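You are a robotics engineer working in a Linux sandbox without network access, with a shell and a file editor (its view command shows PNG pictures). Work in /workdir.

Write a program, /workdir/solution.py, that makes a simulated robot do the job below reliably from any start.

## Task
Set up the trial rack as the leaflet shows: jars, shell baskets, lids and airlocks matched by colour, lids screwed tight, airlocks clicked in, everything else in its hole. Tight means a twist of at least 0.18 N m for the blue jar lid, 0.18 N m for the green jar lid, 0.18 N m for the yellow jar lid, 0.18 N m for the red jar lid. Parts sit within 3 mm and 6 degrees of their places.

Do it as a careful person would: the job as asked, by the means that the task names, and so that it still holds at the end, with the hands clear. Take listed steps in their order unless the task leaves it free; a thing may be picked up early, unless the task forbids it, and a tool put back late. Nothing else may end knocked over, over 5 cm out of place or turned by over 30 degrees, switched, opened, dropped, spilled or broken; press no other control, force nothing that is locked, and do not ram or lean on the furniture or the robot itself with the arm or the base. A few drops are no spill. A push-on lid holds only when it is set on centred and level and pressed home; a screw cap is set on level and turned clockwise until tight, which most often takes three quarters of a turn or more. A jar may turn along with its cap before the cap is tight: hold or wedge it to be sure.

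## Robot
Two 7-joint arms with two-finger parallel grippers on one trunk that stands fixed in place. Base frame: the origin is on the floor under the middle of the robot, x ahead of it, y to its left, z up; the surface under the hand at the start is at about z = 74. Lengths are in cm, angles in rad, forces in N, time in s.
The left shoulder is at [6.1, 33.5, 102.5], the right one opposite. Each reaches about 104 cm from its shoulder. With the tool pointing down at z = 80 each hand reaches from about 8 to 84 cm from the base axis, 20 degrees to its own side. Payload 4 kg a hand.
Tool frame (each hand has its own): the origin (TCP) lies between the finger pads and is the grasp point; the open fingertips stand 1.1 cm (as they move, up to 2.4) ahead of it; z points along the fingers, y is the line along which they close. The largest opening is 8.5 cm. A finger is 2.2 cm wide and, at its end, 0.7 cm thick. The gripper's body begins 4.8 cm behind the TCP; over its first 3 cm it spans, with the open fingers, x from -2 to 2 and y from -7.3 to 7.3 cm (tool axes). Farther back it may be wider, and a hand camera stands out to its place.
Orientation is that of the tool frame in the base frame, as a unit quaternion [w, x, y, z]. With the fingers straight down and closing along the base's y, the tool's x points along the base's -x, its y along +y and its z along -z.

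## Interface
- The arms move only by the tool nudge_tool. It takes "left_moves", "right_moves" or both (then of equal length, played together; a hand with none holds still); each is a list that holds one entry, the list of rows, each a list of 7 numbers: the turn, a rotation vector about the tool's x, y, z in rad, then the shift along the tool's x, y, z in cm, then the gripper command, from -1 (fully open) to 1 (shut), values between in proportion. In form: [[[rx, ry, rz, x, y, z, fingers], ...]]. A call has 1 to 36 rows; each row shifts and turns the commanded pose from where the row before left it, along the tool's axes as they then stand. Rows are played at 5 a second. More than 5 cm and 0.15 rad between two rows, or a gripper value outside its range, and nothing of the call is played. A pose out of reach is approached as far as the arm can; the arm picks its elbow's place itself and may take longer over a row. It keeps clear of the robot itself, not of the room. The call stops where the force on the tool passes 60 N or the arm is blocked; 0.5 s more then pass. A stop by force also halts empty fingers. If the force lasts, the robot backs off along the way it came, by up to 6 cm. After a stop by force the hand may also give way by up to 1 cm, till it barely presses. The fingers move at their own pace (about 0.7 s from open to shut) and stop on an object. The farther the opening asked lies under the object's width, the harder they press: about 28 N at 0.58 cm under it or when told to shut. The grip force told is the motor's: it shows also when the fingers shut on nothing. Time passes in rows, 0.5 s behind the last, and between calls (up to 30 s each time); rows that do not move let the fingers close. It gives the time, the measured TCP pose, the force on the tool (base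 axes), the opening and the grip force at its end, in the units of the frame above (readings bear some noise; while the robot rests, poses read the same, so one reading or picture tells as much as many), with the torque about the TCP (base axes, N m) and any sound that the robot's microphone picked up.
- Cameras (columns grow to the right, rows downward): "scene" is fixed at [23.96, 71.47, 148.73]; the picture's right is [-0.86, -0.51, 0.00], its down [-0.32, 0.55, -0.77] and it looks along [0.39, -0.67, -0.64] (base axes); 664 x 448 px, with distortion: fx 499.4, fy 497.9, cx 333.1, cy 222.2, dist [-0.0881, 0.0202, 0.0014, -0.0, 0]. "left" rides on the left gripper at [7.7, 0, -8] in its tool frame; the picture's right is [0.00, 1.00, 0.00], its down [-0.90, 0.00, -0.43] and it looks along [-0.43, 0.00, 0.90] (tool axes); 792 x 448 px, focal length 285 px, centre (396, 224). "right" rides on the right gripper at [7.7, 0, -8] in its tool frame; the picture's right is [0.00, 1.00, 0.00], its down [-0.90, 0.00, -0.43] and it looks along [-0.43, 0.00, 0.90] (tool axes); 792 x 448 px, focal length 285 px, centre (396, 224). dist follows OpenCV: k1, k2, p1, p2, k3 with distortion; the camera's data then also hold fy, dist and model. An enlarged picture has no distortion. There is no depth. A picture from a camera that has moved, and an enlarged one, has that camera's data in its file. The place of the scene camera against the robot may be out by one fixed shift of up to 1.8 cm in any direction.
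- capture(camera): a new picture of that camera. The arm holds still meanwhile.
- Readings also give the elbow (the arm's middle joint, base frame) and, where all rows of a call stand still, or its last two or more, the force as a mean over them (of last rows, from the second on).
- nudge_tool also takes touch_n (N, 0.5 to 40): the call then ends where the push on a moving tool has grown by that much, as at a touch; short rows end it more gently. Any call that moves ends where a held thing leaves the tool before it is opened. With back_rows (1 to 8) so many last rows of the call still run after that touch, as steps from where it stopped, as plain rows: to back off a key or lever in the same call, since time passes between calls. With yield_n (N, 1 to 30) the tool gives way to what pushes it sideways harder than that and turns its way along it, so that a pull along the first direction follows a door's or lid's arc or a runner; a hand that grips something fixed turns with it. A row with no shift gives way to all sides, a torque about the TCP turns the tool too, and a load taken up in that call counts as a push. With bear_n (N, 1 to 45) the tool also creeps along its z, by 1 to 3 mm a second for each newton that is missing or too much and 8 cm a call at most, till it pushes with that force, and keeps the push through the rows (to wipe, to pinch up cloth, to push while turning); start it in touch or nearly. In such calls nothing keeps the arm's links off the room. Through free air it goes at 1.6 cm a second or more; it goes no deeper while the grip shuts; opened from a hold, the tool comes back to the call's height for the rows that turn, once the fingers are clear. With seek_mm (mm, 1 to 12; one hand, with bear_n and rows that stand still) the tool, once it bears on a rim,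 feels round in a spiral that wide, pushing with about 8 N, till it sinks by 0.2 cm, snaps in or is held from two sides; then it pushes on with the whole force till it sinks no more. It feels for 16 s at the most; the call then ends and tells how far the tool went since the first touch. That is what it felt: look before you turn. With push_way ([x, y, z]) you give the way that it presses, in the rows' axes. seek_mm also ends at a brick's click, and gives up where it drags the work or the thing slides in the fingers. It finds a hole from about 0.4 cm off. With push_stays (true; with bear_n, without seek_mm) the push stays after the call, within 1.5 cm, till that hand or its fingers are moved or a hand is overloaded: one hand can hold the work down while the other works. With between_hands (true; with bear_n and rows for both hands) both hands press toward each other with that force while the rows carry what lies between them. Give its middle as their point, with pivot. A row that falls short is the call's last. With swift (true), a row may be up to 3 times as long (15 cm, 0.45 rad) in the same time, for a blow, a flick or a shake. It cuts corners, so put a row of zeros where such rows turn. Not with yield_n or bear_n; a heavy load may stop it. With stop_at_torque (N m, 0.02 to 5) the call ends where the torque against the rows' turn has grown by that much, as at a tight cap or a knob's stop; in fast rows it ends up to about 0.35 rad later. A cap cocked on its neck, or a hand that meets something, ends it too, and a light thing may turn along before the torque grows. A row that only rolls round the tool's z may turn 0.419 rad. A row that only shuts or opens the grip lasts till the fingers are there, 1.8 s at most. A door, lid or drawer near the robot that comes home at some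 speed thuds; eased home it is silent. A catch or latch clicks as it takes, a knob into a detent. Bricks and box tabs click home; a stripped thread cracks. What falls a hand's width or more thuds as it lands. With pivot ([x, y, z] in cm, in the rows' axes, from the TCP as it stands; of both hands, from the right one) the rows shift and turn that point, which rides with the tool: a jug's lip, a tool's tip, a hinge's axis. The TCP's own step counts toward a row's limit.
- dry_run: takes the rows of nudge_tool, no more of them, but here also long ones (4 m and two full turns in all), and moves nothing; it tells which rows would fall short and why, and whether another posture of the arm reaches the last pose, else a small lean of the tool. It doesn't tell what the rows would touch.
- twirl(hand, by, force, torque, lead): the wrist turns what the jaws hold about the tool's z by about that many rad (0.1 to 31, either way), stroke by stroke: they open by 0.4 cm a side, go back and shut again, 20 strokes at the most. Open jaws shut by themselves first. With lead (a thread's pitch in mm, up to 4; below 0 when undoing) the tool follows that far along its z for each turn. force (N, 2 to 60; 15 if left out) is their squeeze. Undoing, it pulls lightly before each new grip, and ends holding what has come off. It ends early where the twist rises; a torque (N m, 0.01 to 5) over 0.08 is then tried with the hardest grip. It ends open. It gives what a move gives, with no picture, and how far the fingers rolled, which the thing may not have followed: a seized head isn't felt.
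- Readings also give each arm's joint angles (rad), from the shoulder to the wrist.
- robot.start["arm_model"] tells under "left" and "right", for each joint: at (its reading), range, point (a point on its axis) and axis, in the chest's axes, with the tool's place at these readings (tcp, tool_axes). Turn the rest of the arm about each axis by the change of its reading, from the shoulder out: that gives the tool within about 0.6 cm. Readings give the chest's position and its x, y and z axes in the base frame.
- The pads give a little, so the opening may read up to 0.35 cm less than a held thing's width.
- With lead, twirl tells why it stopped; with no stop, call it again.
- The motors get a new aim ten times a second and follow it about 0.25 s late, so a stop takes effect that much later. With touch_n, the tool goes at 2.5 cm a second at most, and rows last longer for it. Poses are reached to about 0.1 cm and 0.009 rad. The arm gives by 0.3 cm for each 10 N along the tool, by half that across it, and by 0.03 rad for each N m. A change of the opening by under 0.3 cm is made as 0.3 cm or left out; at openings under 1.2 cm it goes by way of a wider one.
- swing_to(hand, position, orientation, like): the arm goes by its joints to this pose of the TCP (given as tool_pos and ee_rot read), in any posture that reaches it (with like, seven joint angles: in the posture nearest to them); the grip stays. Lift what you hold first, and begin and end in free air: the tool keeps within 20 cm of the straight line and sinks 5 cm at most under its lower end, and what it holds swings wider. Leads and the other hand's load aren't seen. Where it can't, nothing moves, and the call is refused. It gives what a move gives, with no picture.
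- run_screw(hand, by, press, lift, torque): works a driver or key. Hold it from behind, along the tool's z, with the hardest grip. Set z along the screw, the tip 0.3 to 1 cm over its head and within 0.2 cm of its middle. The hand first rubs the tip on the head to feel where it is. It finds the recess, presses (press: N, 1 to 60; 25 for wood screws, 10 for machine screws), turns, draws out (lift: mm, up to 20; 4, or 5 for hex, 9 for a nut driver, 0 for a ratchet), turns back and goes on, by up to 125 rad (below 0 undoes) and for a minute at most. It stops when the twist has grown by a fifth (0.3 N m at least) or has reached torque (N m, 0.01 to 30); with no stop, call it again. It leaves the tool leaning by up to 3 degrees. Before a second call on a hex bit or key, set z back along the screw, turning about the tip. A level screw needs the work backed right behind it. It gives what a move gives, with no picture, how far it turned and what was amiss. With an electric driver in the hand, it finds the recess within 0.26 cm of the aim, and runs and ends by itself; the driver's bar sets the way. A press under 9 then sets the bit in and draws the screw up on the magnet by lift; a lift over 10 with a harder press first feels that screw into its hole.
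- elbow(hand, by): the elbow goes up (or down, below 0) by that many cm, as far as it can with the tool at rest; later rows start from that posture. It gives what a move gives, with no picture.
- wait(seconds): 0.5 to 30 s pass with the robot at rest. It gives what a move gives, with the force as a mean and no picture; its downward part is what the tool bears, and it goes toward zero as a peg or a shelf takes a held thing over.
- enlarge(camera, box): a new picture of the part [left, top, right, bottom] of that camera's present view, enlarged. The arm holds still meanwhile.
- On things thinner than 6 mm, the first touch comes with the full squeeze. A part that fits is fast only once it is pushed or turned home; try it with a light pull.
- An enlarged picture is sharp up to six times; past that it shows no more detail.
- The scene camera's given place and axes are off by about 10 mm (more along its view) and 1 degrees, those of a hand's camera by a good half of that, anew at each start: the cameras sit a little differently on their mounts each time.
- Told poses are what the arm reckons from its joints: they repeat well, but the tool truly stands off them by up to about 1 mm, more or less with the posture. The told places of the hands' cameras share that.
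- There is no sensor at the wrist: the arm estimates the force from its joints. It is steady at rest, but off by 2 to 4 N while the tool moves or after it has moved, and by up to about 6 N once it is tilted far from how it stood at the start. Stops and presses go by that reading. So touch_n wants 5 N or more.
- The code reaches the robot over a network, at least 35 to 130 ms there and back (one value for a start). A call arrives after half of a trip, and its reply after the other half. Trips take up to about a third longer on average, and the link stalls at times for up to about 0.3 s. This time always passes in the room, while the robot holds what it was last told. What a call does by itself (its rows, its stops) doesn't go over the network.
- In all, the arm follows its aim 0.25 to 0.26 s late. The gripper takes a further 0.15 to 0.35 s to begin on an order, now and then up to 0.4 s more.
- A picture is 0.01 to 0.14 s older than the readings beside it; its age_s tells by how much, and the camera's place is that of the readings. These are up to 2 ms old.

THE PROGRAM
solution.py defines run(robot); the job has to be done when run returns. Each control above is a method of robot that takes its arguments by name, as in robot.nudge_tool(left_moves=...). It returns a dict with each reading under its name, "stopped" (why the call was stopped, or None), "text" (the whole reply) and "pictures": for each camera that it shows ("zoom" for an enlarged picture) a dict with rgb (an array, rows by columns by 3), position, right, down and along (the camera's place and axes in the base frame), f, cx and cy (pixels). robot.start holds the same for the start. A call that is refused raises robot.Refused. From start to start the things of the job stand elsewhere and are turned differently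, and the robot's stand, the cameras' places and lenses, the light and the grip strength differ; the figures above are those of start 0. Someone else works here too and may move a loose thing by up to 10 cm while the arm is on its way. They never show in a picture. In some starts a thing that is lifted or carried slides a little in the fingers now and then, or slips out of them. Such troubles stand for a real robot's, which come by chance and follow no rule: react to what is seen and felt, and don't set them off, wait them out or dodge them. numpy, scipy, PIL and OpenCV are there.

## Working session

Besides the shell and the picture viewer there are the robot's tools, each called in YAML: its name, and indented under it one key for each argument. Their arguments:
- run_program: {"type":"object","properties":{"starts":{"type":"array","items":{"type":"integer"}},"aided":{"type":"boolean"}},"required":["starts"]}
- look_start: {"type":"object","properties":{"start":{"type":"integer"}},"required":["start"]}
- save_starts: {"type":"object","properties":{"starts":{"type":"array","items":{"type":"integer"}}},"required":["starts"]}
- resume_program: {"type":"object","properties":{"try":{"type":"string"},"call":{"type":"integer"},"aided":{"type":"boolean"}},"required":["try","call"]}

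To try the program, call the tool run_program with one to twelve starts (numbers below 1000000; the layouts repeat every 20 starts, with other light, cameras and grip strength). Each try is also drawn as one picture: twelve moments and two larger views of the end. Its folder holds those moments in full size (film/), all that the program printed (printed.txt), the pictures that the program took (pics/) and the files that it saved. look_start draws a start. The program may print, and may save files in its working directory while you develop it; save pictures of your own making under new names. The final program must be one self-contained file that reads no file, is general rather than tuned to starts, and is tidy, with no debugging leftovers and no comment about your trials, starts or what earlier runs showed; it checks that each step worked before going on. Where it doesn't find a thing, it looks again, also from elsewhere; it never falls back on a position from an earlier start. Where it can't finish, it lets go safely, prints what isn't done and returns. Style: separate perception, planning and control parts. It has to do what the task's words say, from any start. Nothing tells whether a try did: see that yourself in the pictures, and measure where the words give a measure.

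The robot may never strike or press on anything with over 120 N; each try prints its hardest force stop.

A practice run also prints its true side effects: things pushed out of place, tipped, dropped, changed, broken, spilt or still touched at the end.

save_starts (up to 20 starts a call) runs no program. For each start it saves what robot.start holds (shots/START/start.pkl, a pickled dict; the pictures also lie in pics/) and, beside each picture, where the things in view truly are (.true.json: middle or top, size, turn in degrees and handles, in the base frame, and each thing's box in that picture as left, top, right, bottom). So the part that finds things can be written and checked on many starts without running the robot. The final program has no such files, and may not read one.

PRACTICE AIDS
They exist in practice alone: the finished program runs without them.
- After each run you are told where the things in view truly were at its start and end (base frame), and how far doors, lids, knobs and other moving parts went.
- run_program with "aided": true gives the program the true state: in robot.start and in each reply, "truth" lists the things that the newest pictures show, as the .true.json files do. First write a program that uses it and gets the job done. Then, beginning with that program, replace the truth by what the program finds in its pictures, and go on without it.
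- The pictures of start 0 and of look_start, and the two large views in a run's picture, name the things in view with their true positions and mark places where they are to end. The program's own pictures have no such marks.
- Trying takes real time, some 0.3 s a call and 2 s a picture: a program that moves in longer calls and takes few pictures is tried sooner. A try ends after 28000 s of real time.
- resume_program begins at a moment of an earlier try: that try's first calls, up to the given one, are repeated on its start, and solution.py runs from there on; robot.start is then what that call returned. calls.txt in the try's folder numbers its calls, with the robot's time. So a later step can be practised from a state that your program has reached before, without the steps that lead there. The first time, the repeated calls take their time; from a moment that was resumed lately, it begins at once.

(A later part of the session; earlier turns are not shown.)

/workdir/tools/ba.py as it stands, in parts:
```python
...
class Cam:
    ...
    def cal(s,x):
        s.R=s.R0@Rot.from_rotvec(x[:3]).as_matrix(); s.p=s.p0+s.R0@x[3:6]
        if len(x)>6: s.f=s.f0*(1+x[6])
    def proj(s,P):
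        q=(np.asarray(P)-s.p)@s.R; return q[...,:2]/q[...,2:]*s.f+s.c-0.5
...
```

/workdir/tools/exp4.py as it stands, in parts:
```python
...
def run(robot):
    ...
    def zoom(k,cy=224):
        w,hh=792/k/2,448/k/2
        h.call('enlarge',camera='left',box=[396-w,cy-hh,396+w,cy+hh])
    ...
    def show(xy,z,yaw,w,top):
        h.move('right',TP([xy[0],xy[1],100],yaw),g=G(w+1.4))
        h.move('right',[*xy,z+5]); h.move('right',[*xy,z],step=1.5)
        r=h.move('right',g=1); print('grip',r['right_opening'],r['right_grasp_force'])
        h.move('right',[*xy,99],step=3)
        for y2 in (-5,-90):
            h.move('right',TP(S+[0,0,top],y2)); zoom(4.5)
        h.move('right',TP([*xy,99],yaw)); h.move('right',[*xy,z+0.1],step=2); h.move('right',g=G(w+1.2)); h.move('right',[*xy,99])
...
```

View /tmp/a.png

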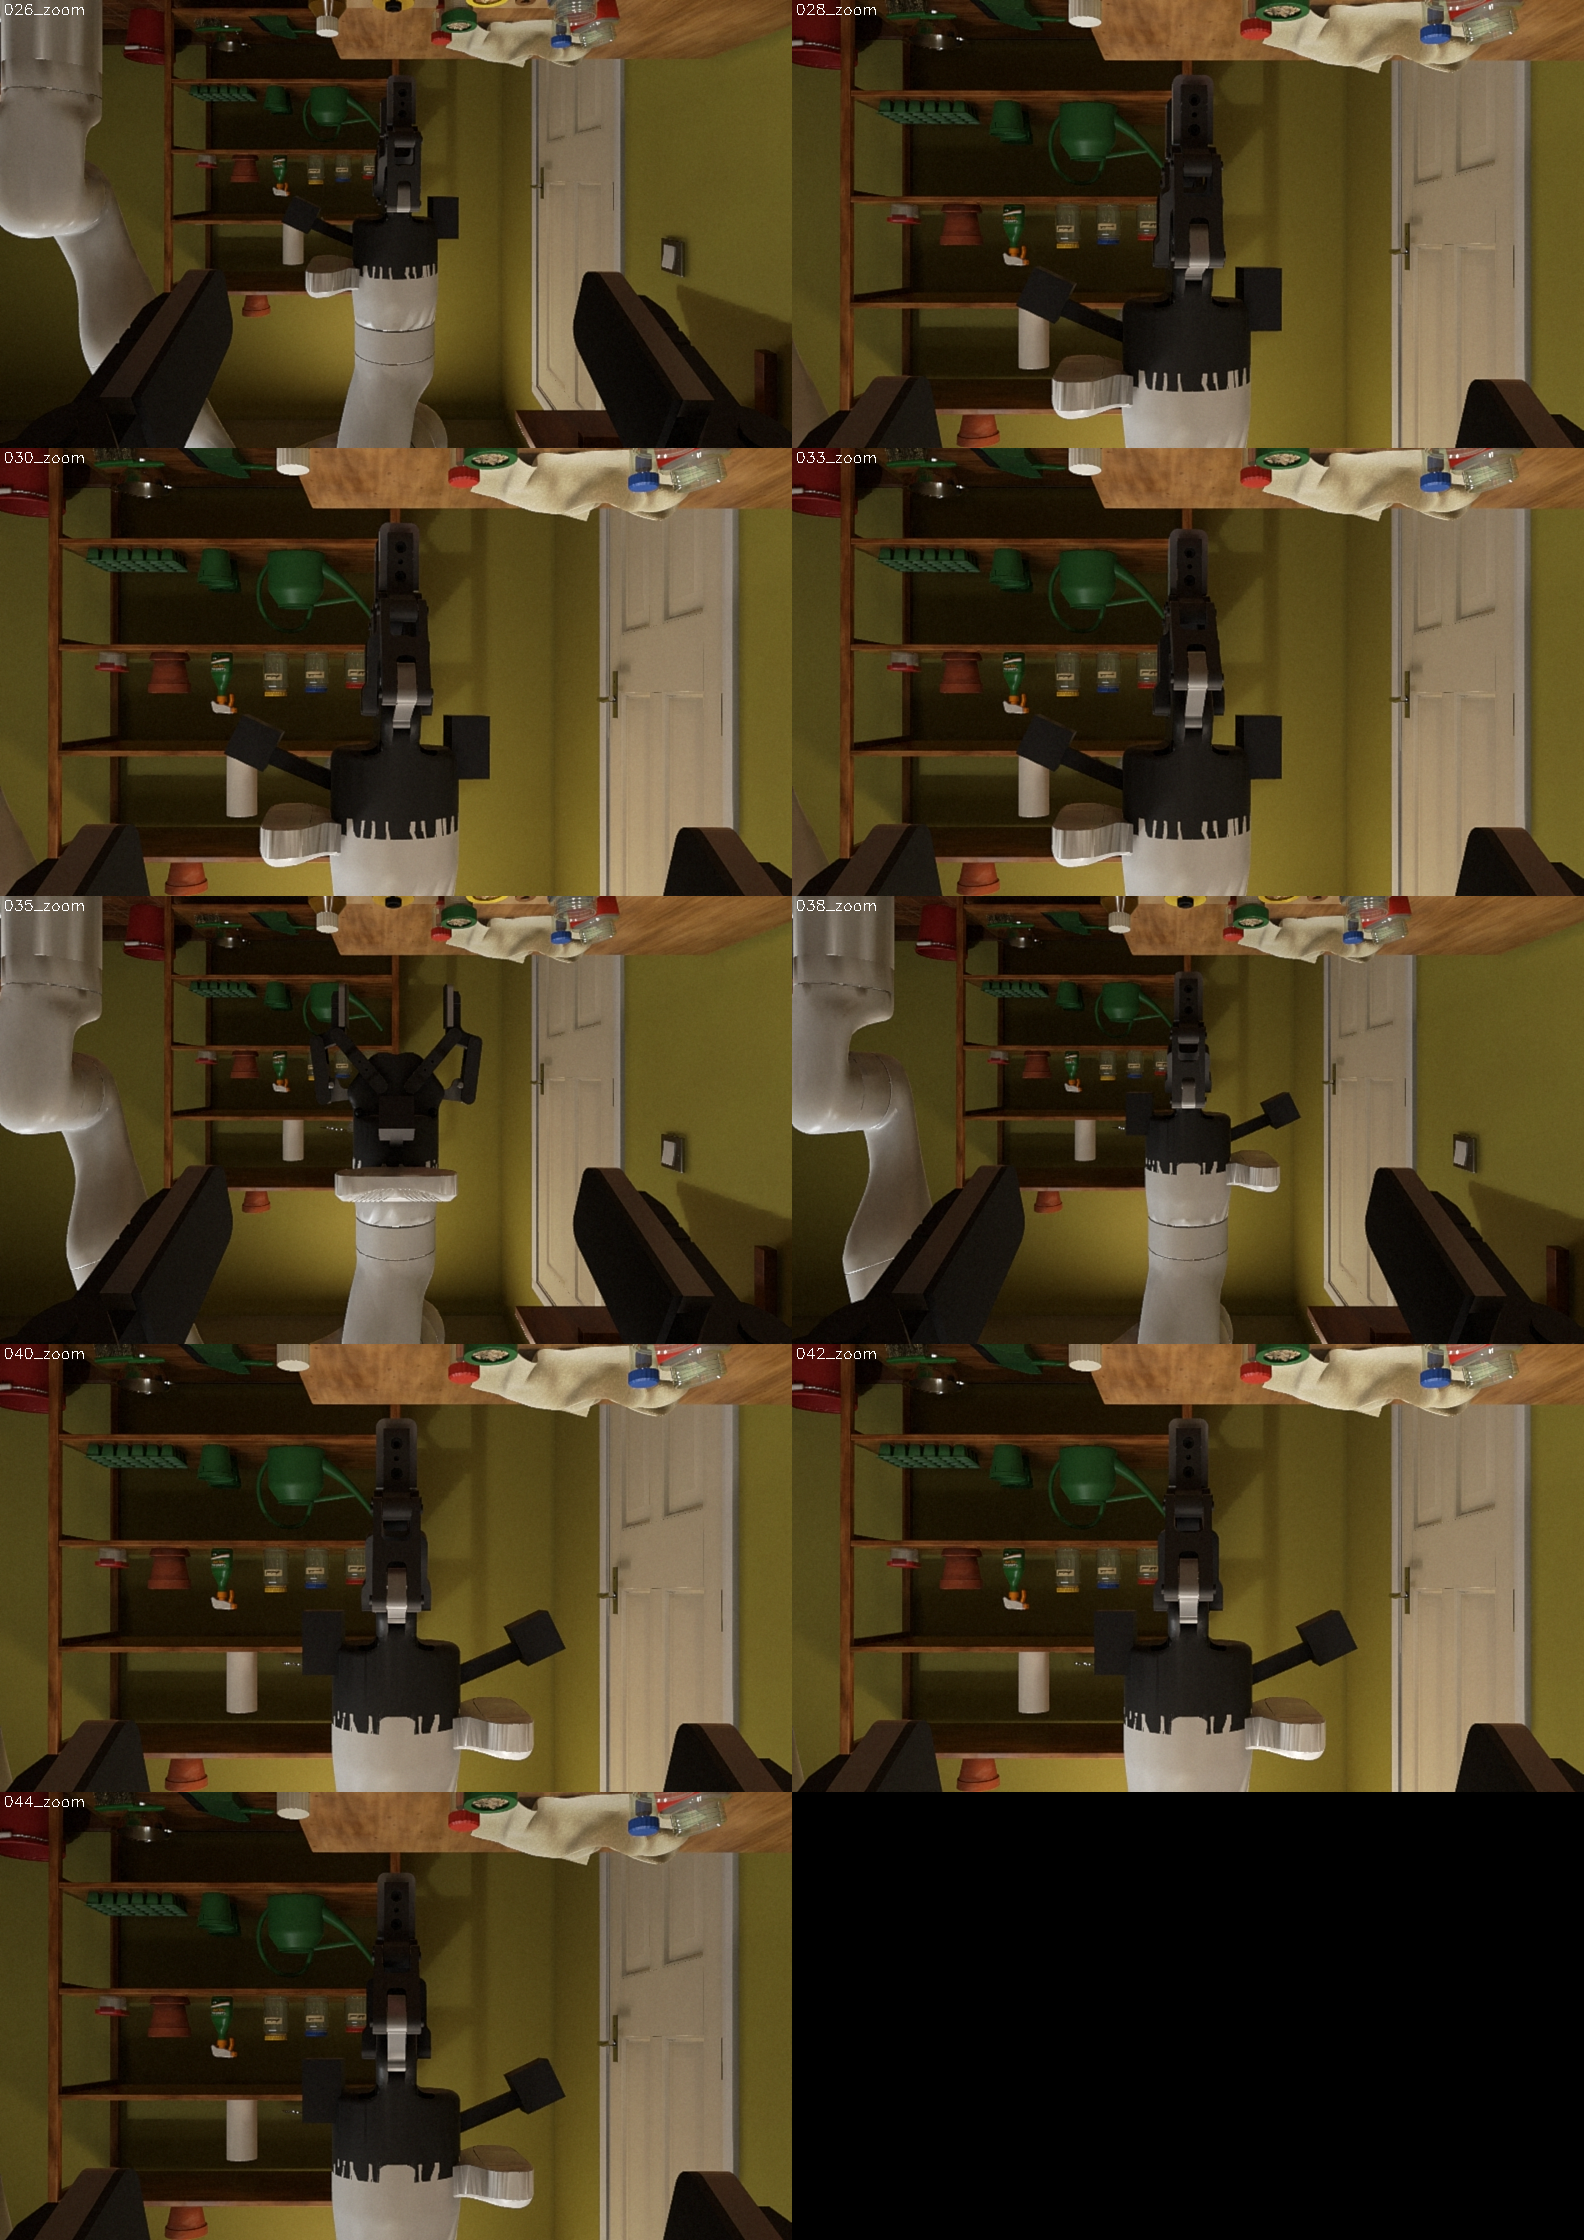

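View /tmp/b.png

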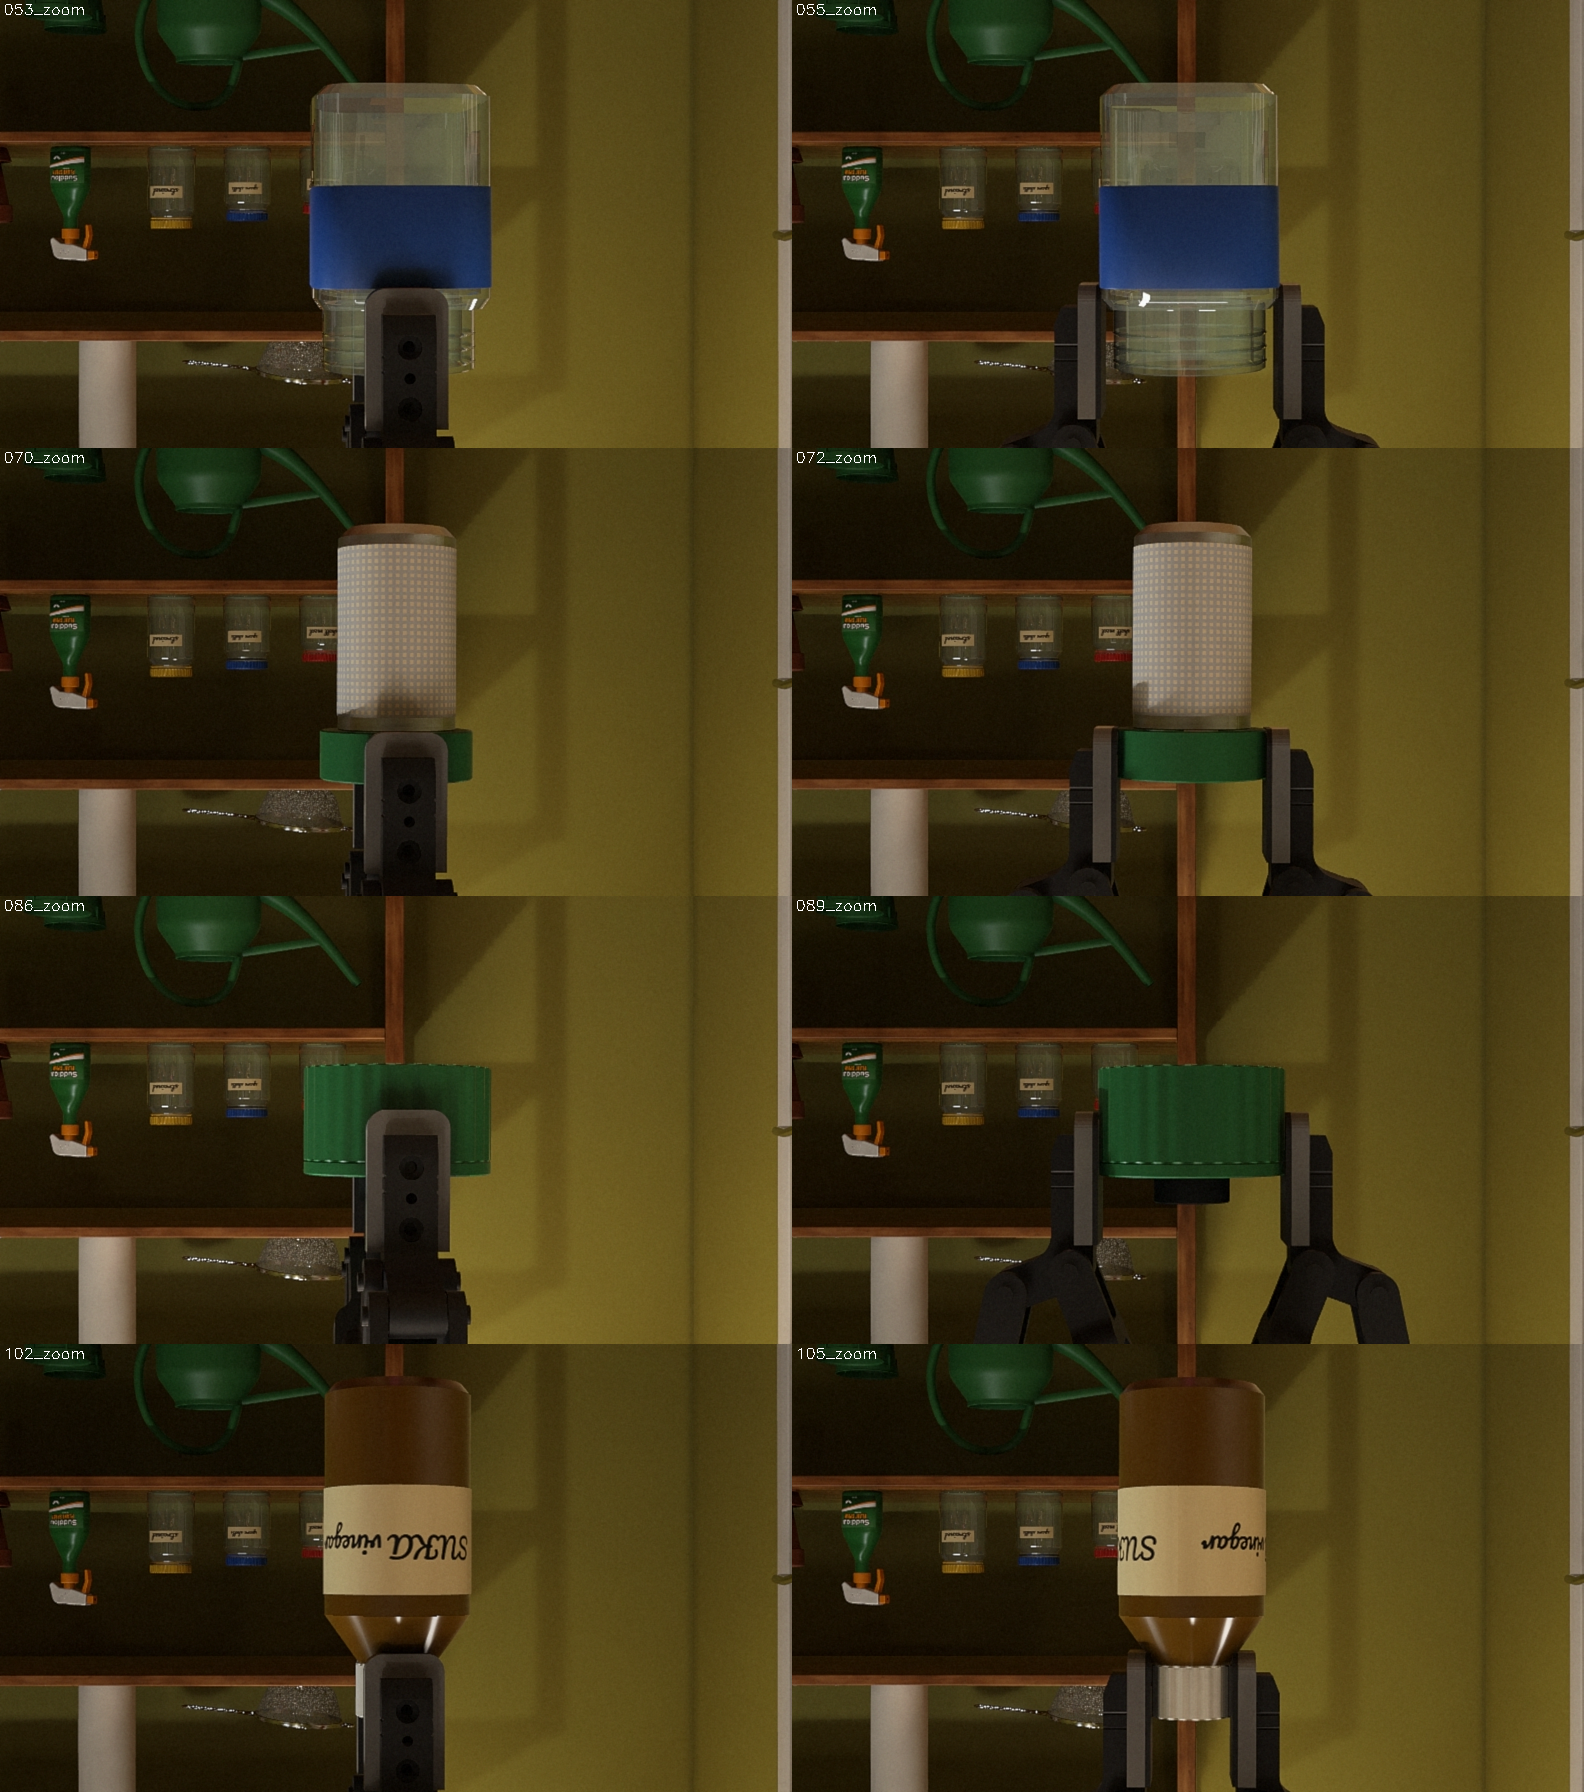

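View /tmp/c.png

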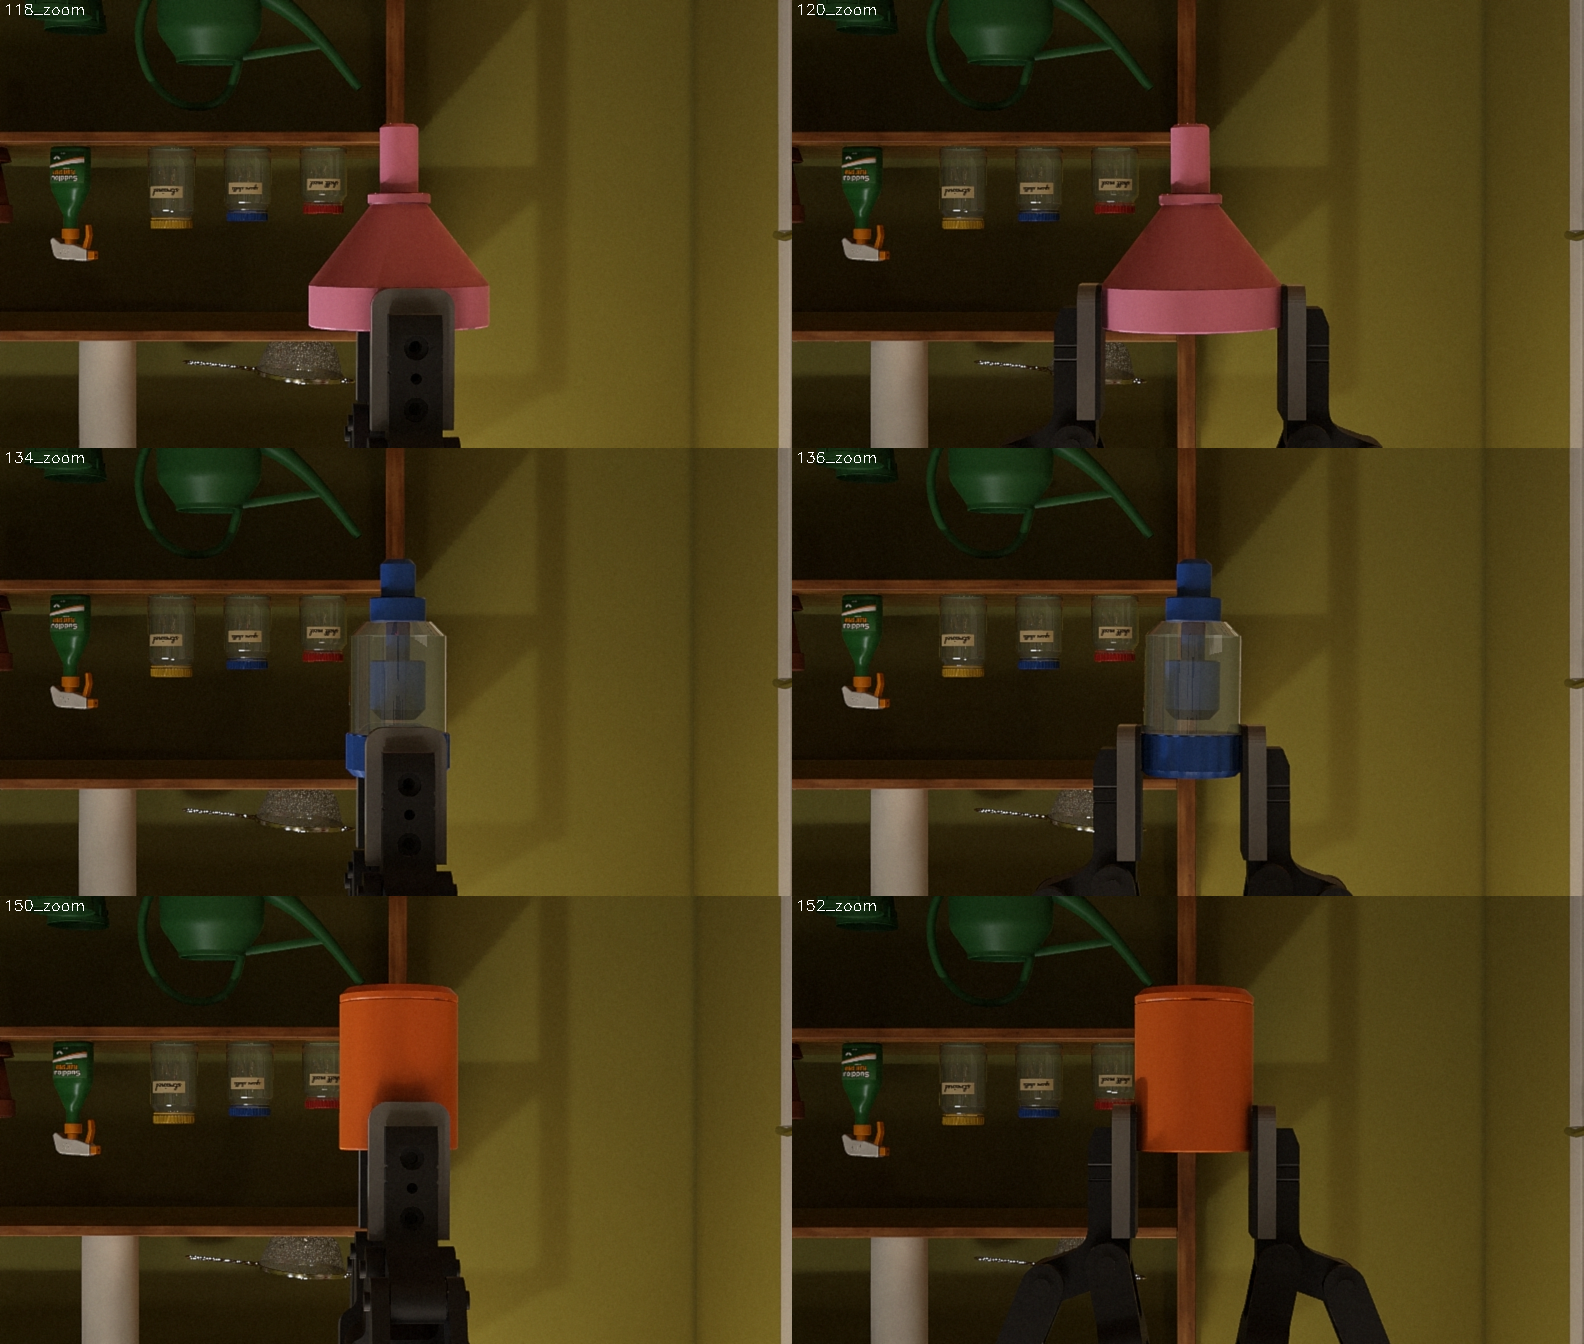

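```bash
cd /workdir && cat > tools/prof.py <<'EOF'
import sys,pickle; sys.path.insert(0,'tools')
from ba import *
from lib import *
log=pickle.load(open('runs/010_start0/log.pkl','rb'))
import glob
Zs=sorted(glob.glob('runs/010_start0/pics/*zoom.png'))
last=None; tools=[]
for n,kw,r,p in log:
    if 'right_tool_pos' in r: last=r
    if n=='enlarge': tools.append(last)
x=np.array([0.0048,0.0012,-0.0035,-0.20,0.21,0.36])
def rect(i,z0,z1,hw,res,off=0,gain=1.5):
    c=Cam(Zs[i]); c.cal(x); t=np.array(tools[i]['right_tool_pos'])
    U,V=np.meshgrid(np.arange(-hw,hw,res),np.arange(z1,z0,-res))
    P=np.stack([t[0]+U,np.full_like(U,t[1]),t[2]+off+V],-1)
    uv=c.proj(P).astype(np.float32)
    im=cv2.remap(c.img,uv[...,0],uv[...,1],cv2.INTER_CUBIC)
    im=np.uint8(255*np.clip(im/255*gain,0,1)**0.7)
    for z in range(int(np.ceil(z0)),int(z1)+1):
        v=int(round((z1-z)/res)); im[min(v,len(im)-1),::4]=255; cv2.putText(im,str(z),(0,v-2),0,0.4,(255,255,255),1)
    for u in range(-int(hw),int(hw)+1):
        v=int(round((u+hw)/res)); im[::4,min(v,im.shape[1]-1)]=255; cv2.putText(im,str(u),(v+1,12),0,0.35,(255,255,255),1)
    return im
a=[rect(i,-0.5,10,3.3,1/60,off) for i,off in ((10,-7.7),(12,-8.1),(14,-3.4),(16,-9.6))]
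b=[rect(i,-0.5,7,3.3,1/60,off) for i,off in ((18,-6.7),(20,-7.2),(22,-5.6),(19,-7.2))]
cv2.imwrite('/tmp/a.png',np.vstack([np.hstack(a),np.hstack(b)]))
a=[rect(i,-3,22,11,1/24,0,2.5) for i in (0,4,2)]
cv2.imwrite('/tmp/b.png',np.hstack(a))
print([ (i,t['right_opening']) for i,t in enumerate(tools)])
EOF
python3 tools/prof.py
```

```text
[(0, 8.47), (1, 4.99), (2, 2.99), (3, 0.0), (4, 8.47), (5, 8.47), (6, 4.99), (7, 2.99), (8, 0.0), (9, 4.99), (10, 4.99), (11, 4.31), (12, 4.31), (13, 5.37), (14, 5.37), (15, 2.35), (16, 2.35), (17, 5.19), (18, 5.19), (19, 2.99), (20, 2.99), (21, 3.37), (22, 3.37)]
```

View /tmp/a.png

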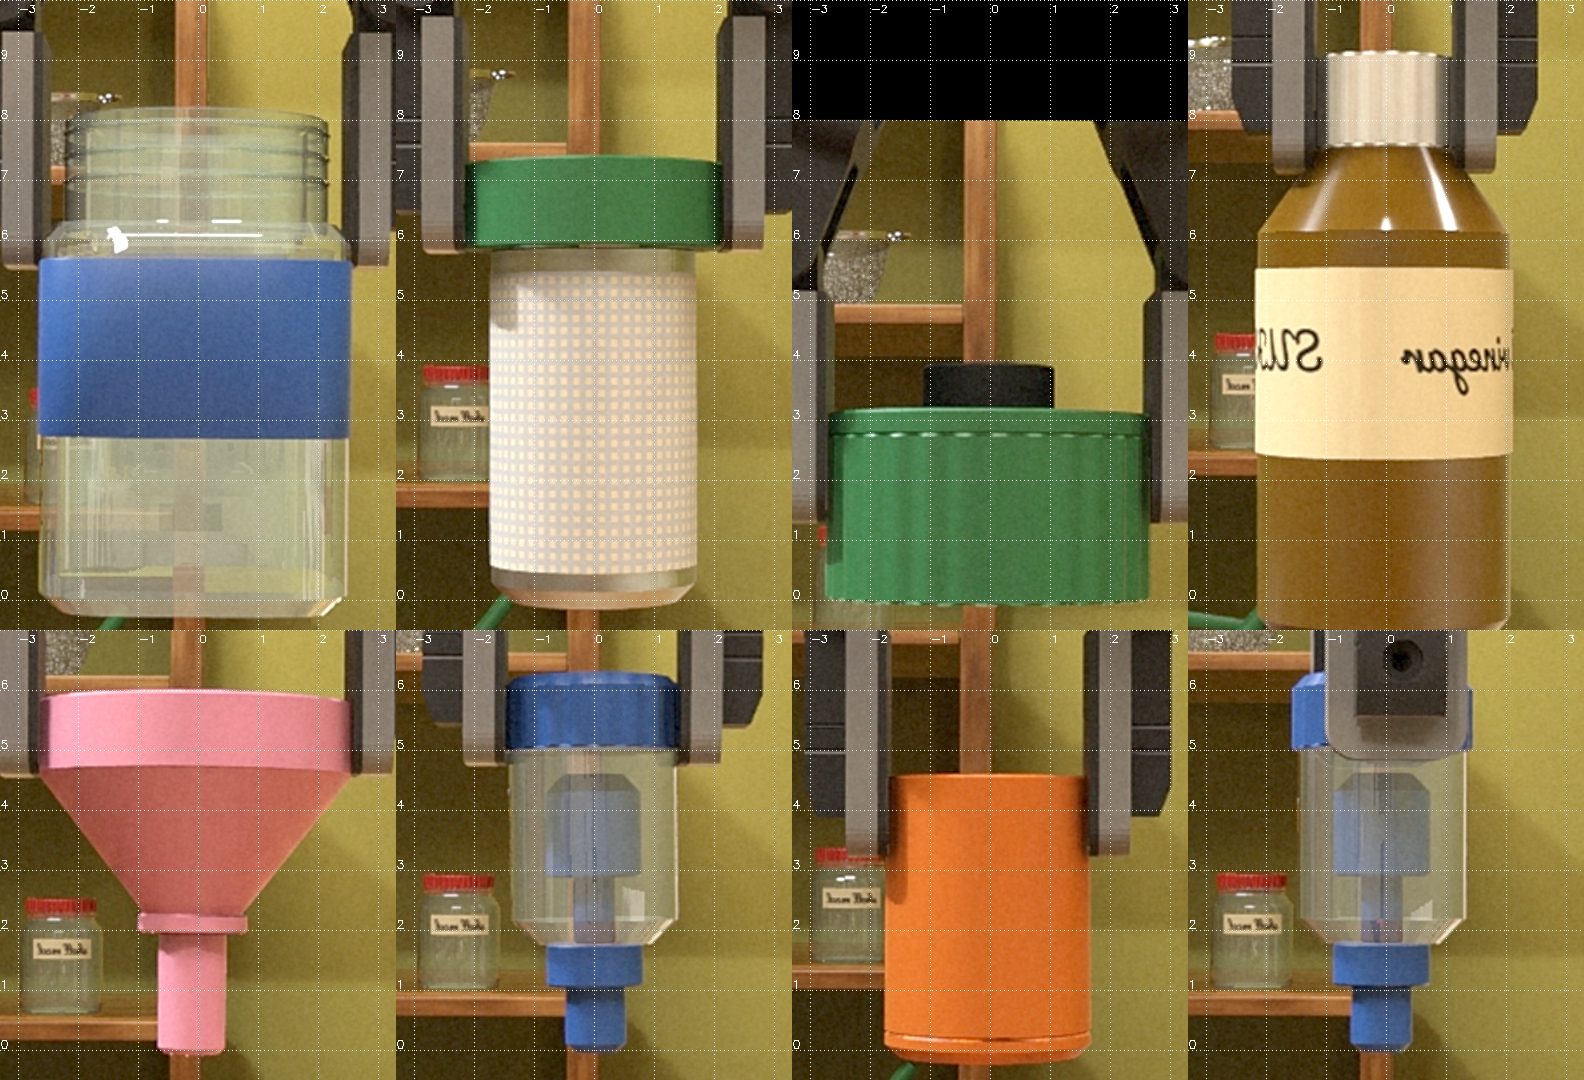

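View /tmp/b.png

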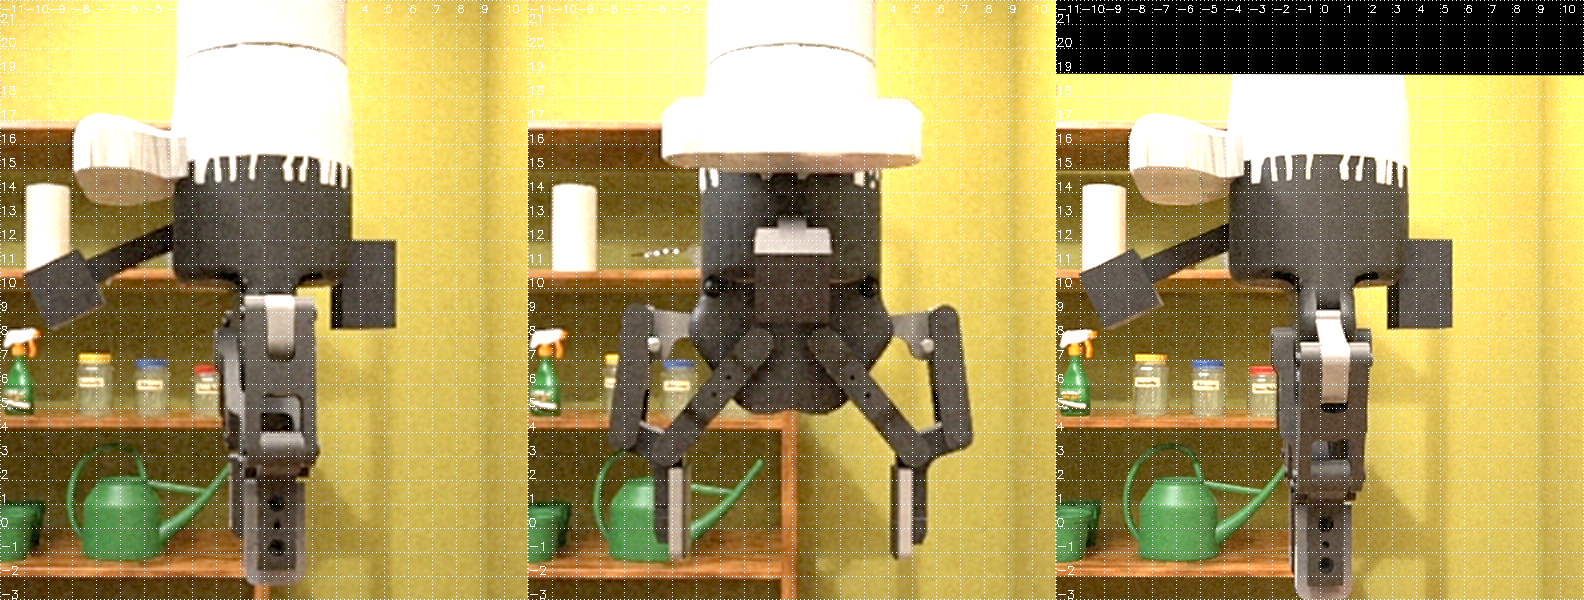

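```bash
cd /workdir
cat > tools/colstat.py <<'EOF'
import sys,pickle,glob; sys.path.insert(0,'tools')
from ba import *
runs=sorted(glob.glob('runs/00[789]_start*'),key=lambda s:int(s.split('start')[1]))
tiles=[]
for r in runs[:20]:
    for h in ('left','right'):
        fs=sorted(glob.glob(f'{r}/pics/*_{h}.png'))[1:]
        px=np.vstack([cv2.GaussianBlur(cv2.imread(f),(0,0),0.8)[:260].reshape(-1,3) for f in fs[:3]]).astype(float)[:,::-1]
        px=px[px.max(1)>50]
        u=np.log((px[:,0]+4)/(px[:,1]+4)); v=np.log((px[:,2]+4)/(px[:,1]+4))
        H=np.histogram2d(-v,u,bins=[195,195],range=[[-1.3,2.6],[-1.8,2.1]])[0]
        im=cv2.applyColorMap(np.uint8(np.clip(np.log1p(H)*40,0,255)),cv2.COLORMAP_INFERNO)
        im[65,::3]=255; im[::3,90]=255
        med=np.median(px,0)
        cv2.putText(im,f"{r[-2:]}{h[0]} {med.astype(int)}",(2,12),0,0.38,(255,255,255),1); tiles.append(im)
cv2.imwrite('/tmp/a.png',np.vstack([np.hstack(tiles[i:i+8]) for i in range(0,40,8)]))
fs=[sorted(glob.glob(f'{r}/pics/*_{h}.png'))[1] for r in runs for h in ('left','right')]
ims=[cv2.resize(cv2.imread(f)[:330],(316,132),interpolation=cv2.INTER_AREA) for f in fs]
cv2.imwrite('/tmp/b.png',np.vstack([np.hstack(ims[i:i+5]) for i in range(0,40,5)]))
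EOF
python3 tools/colstat.py
```

```text
(no output)
```

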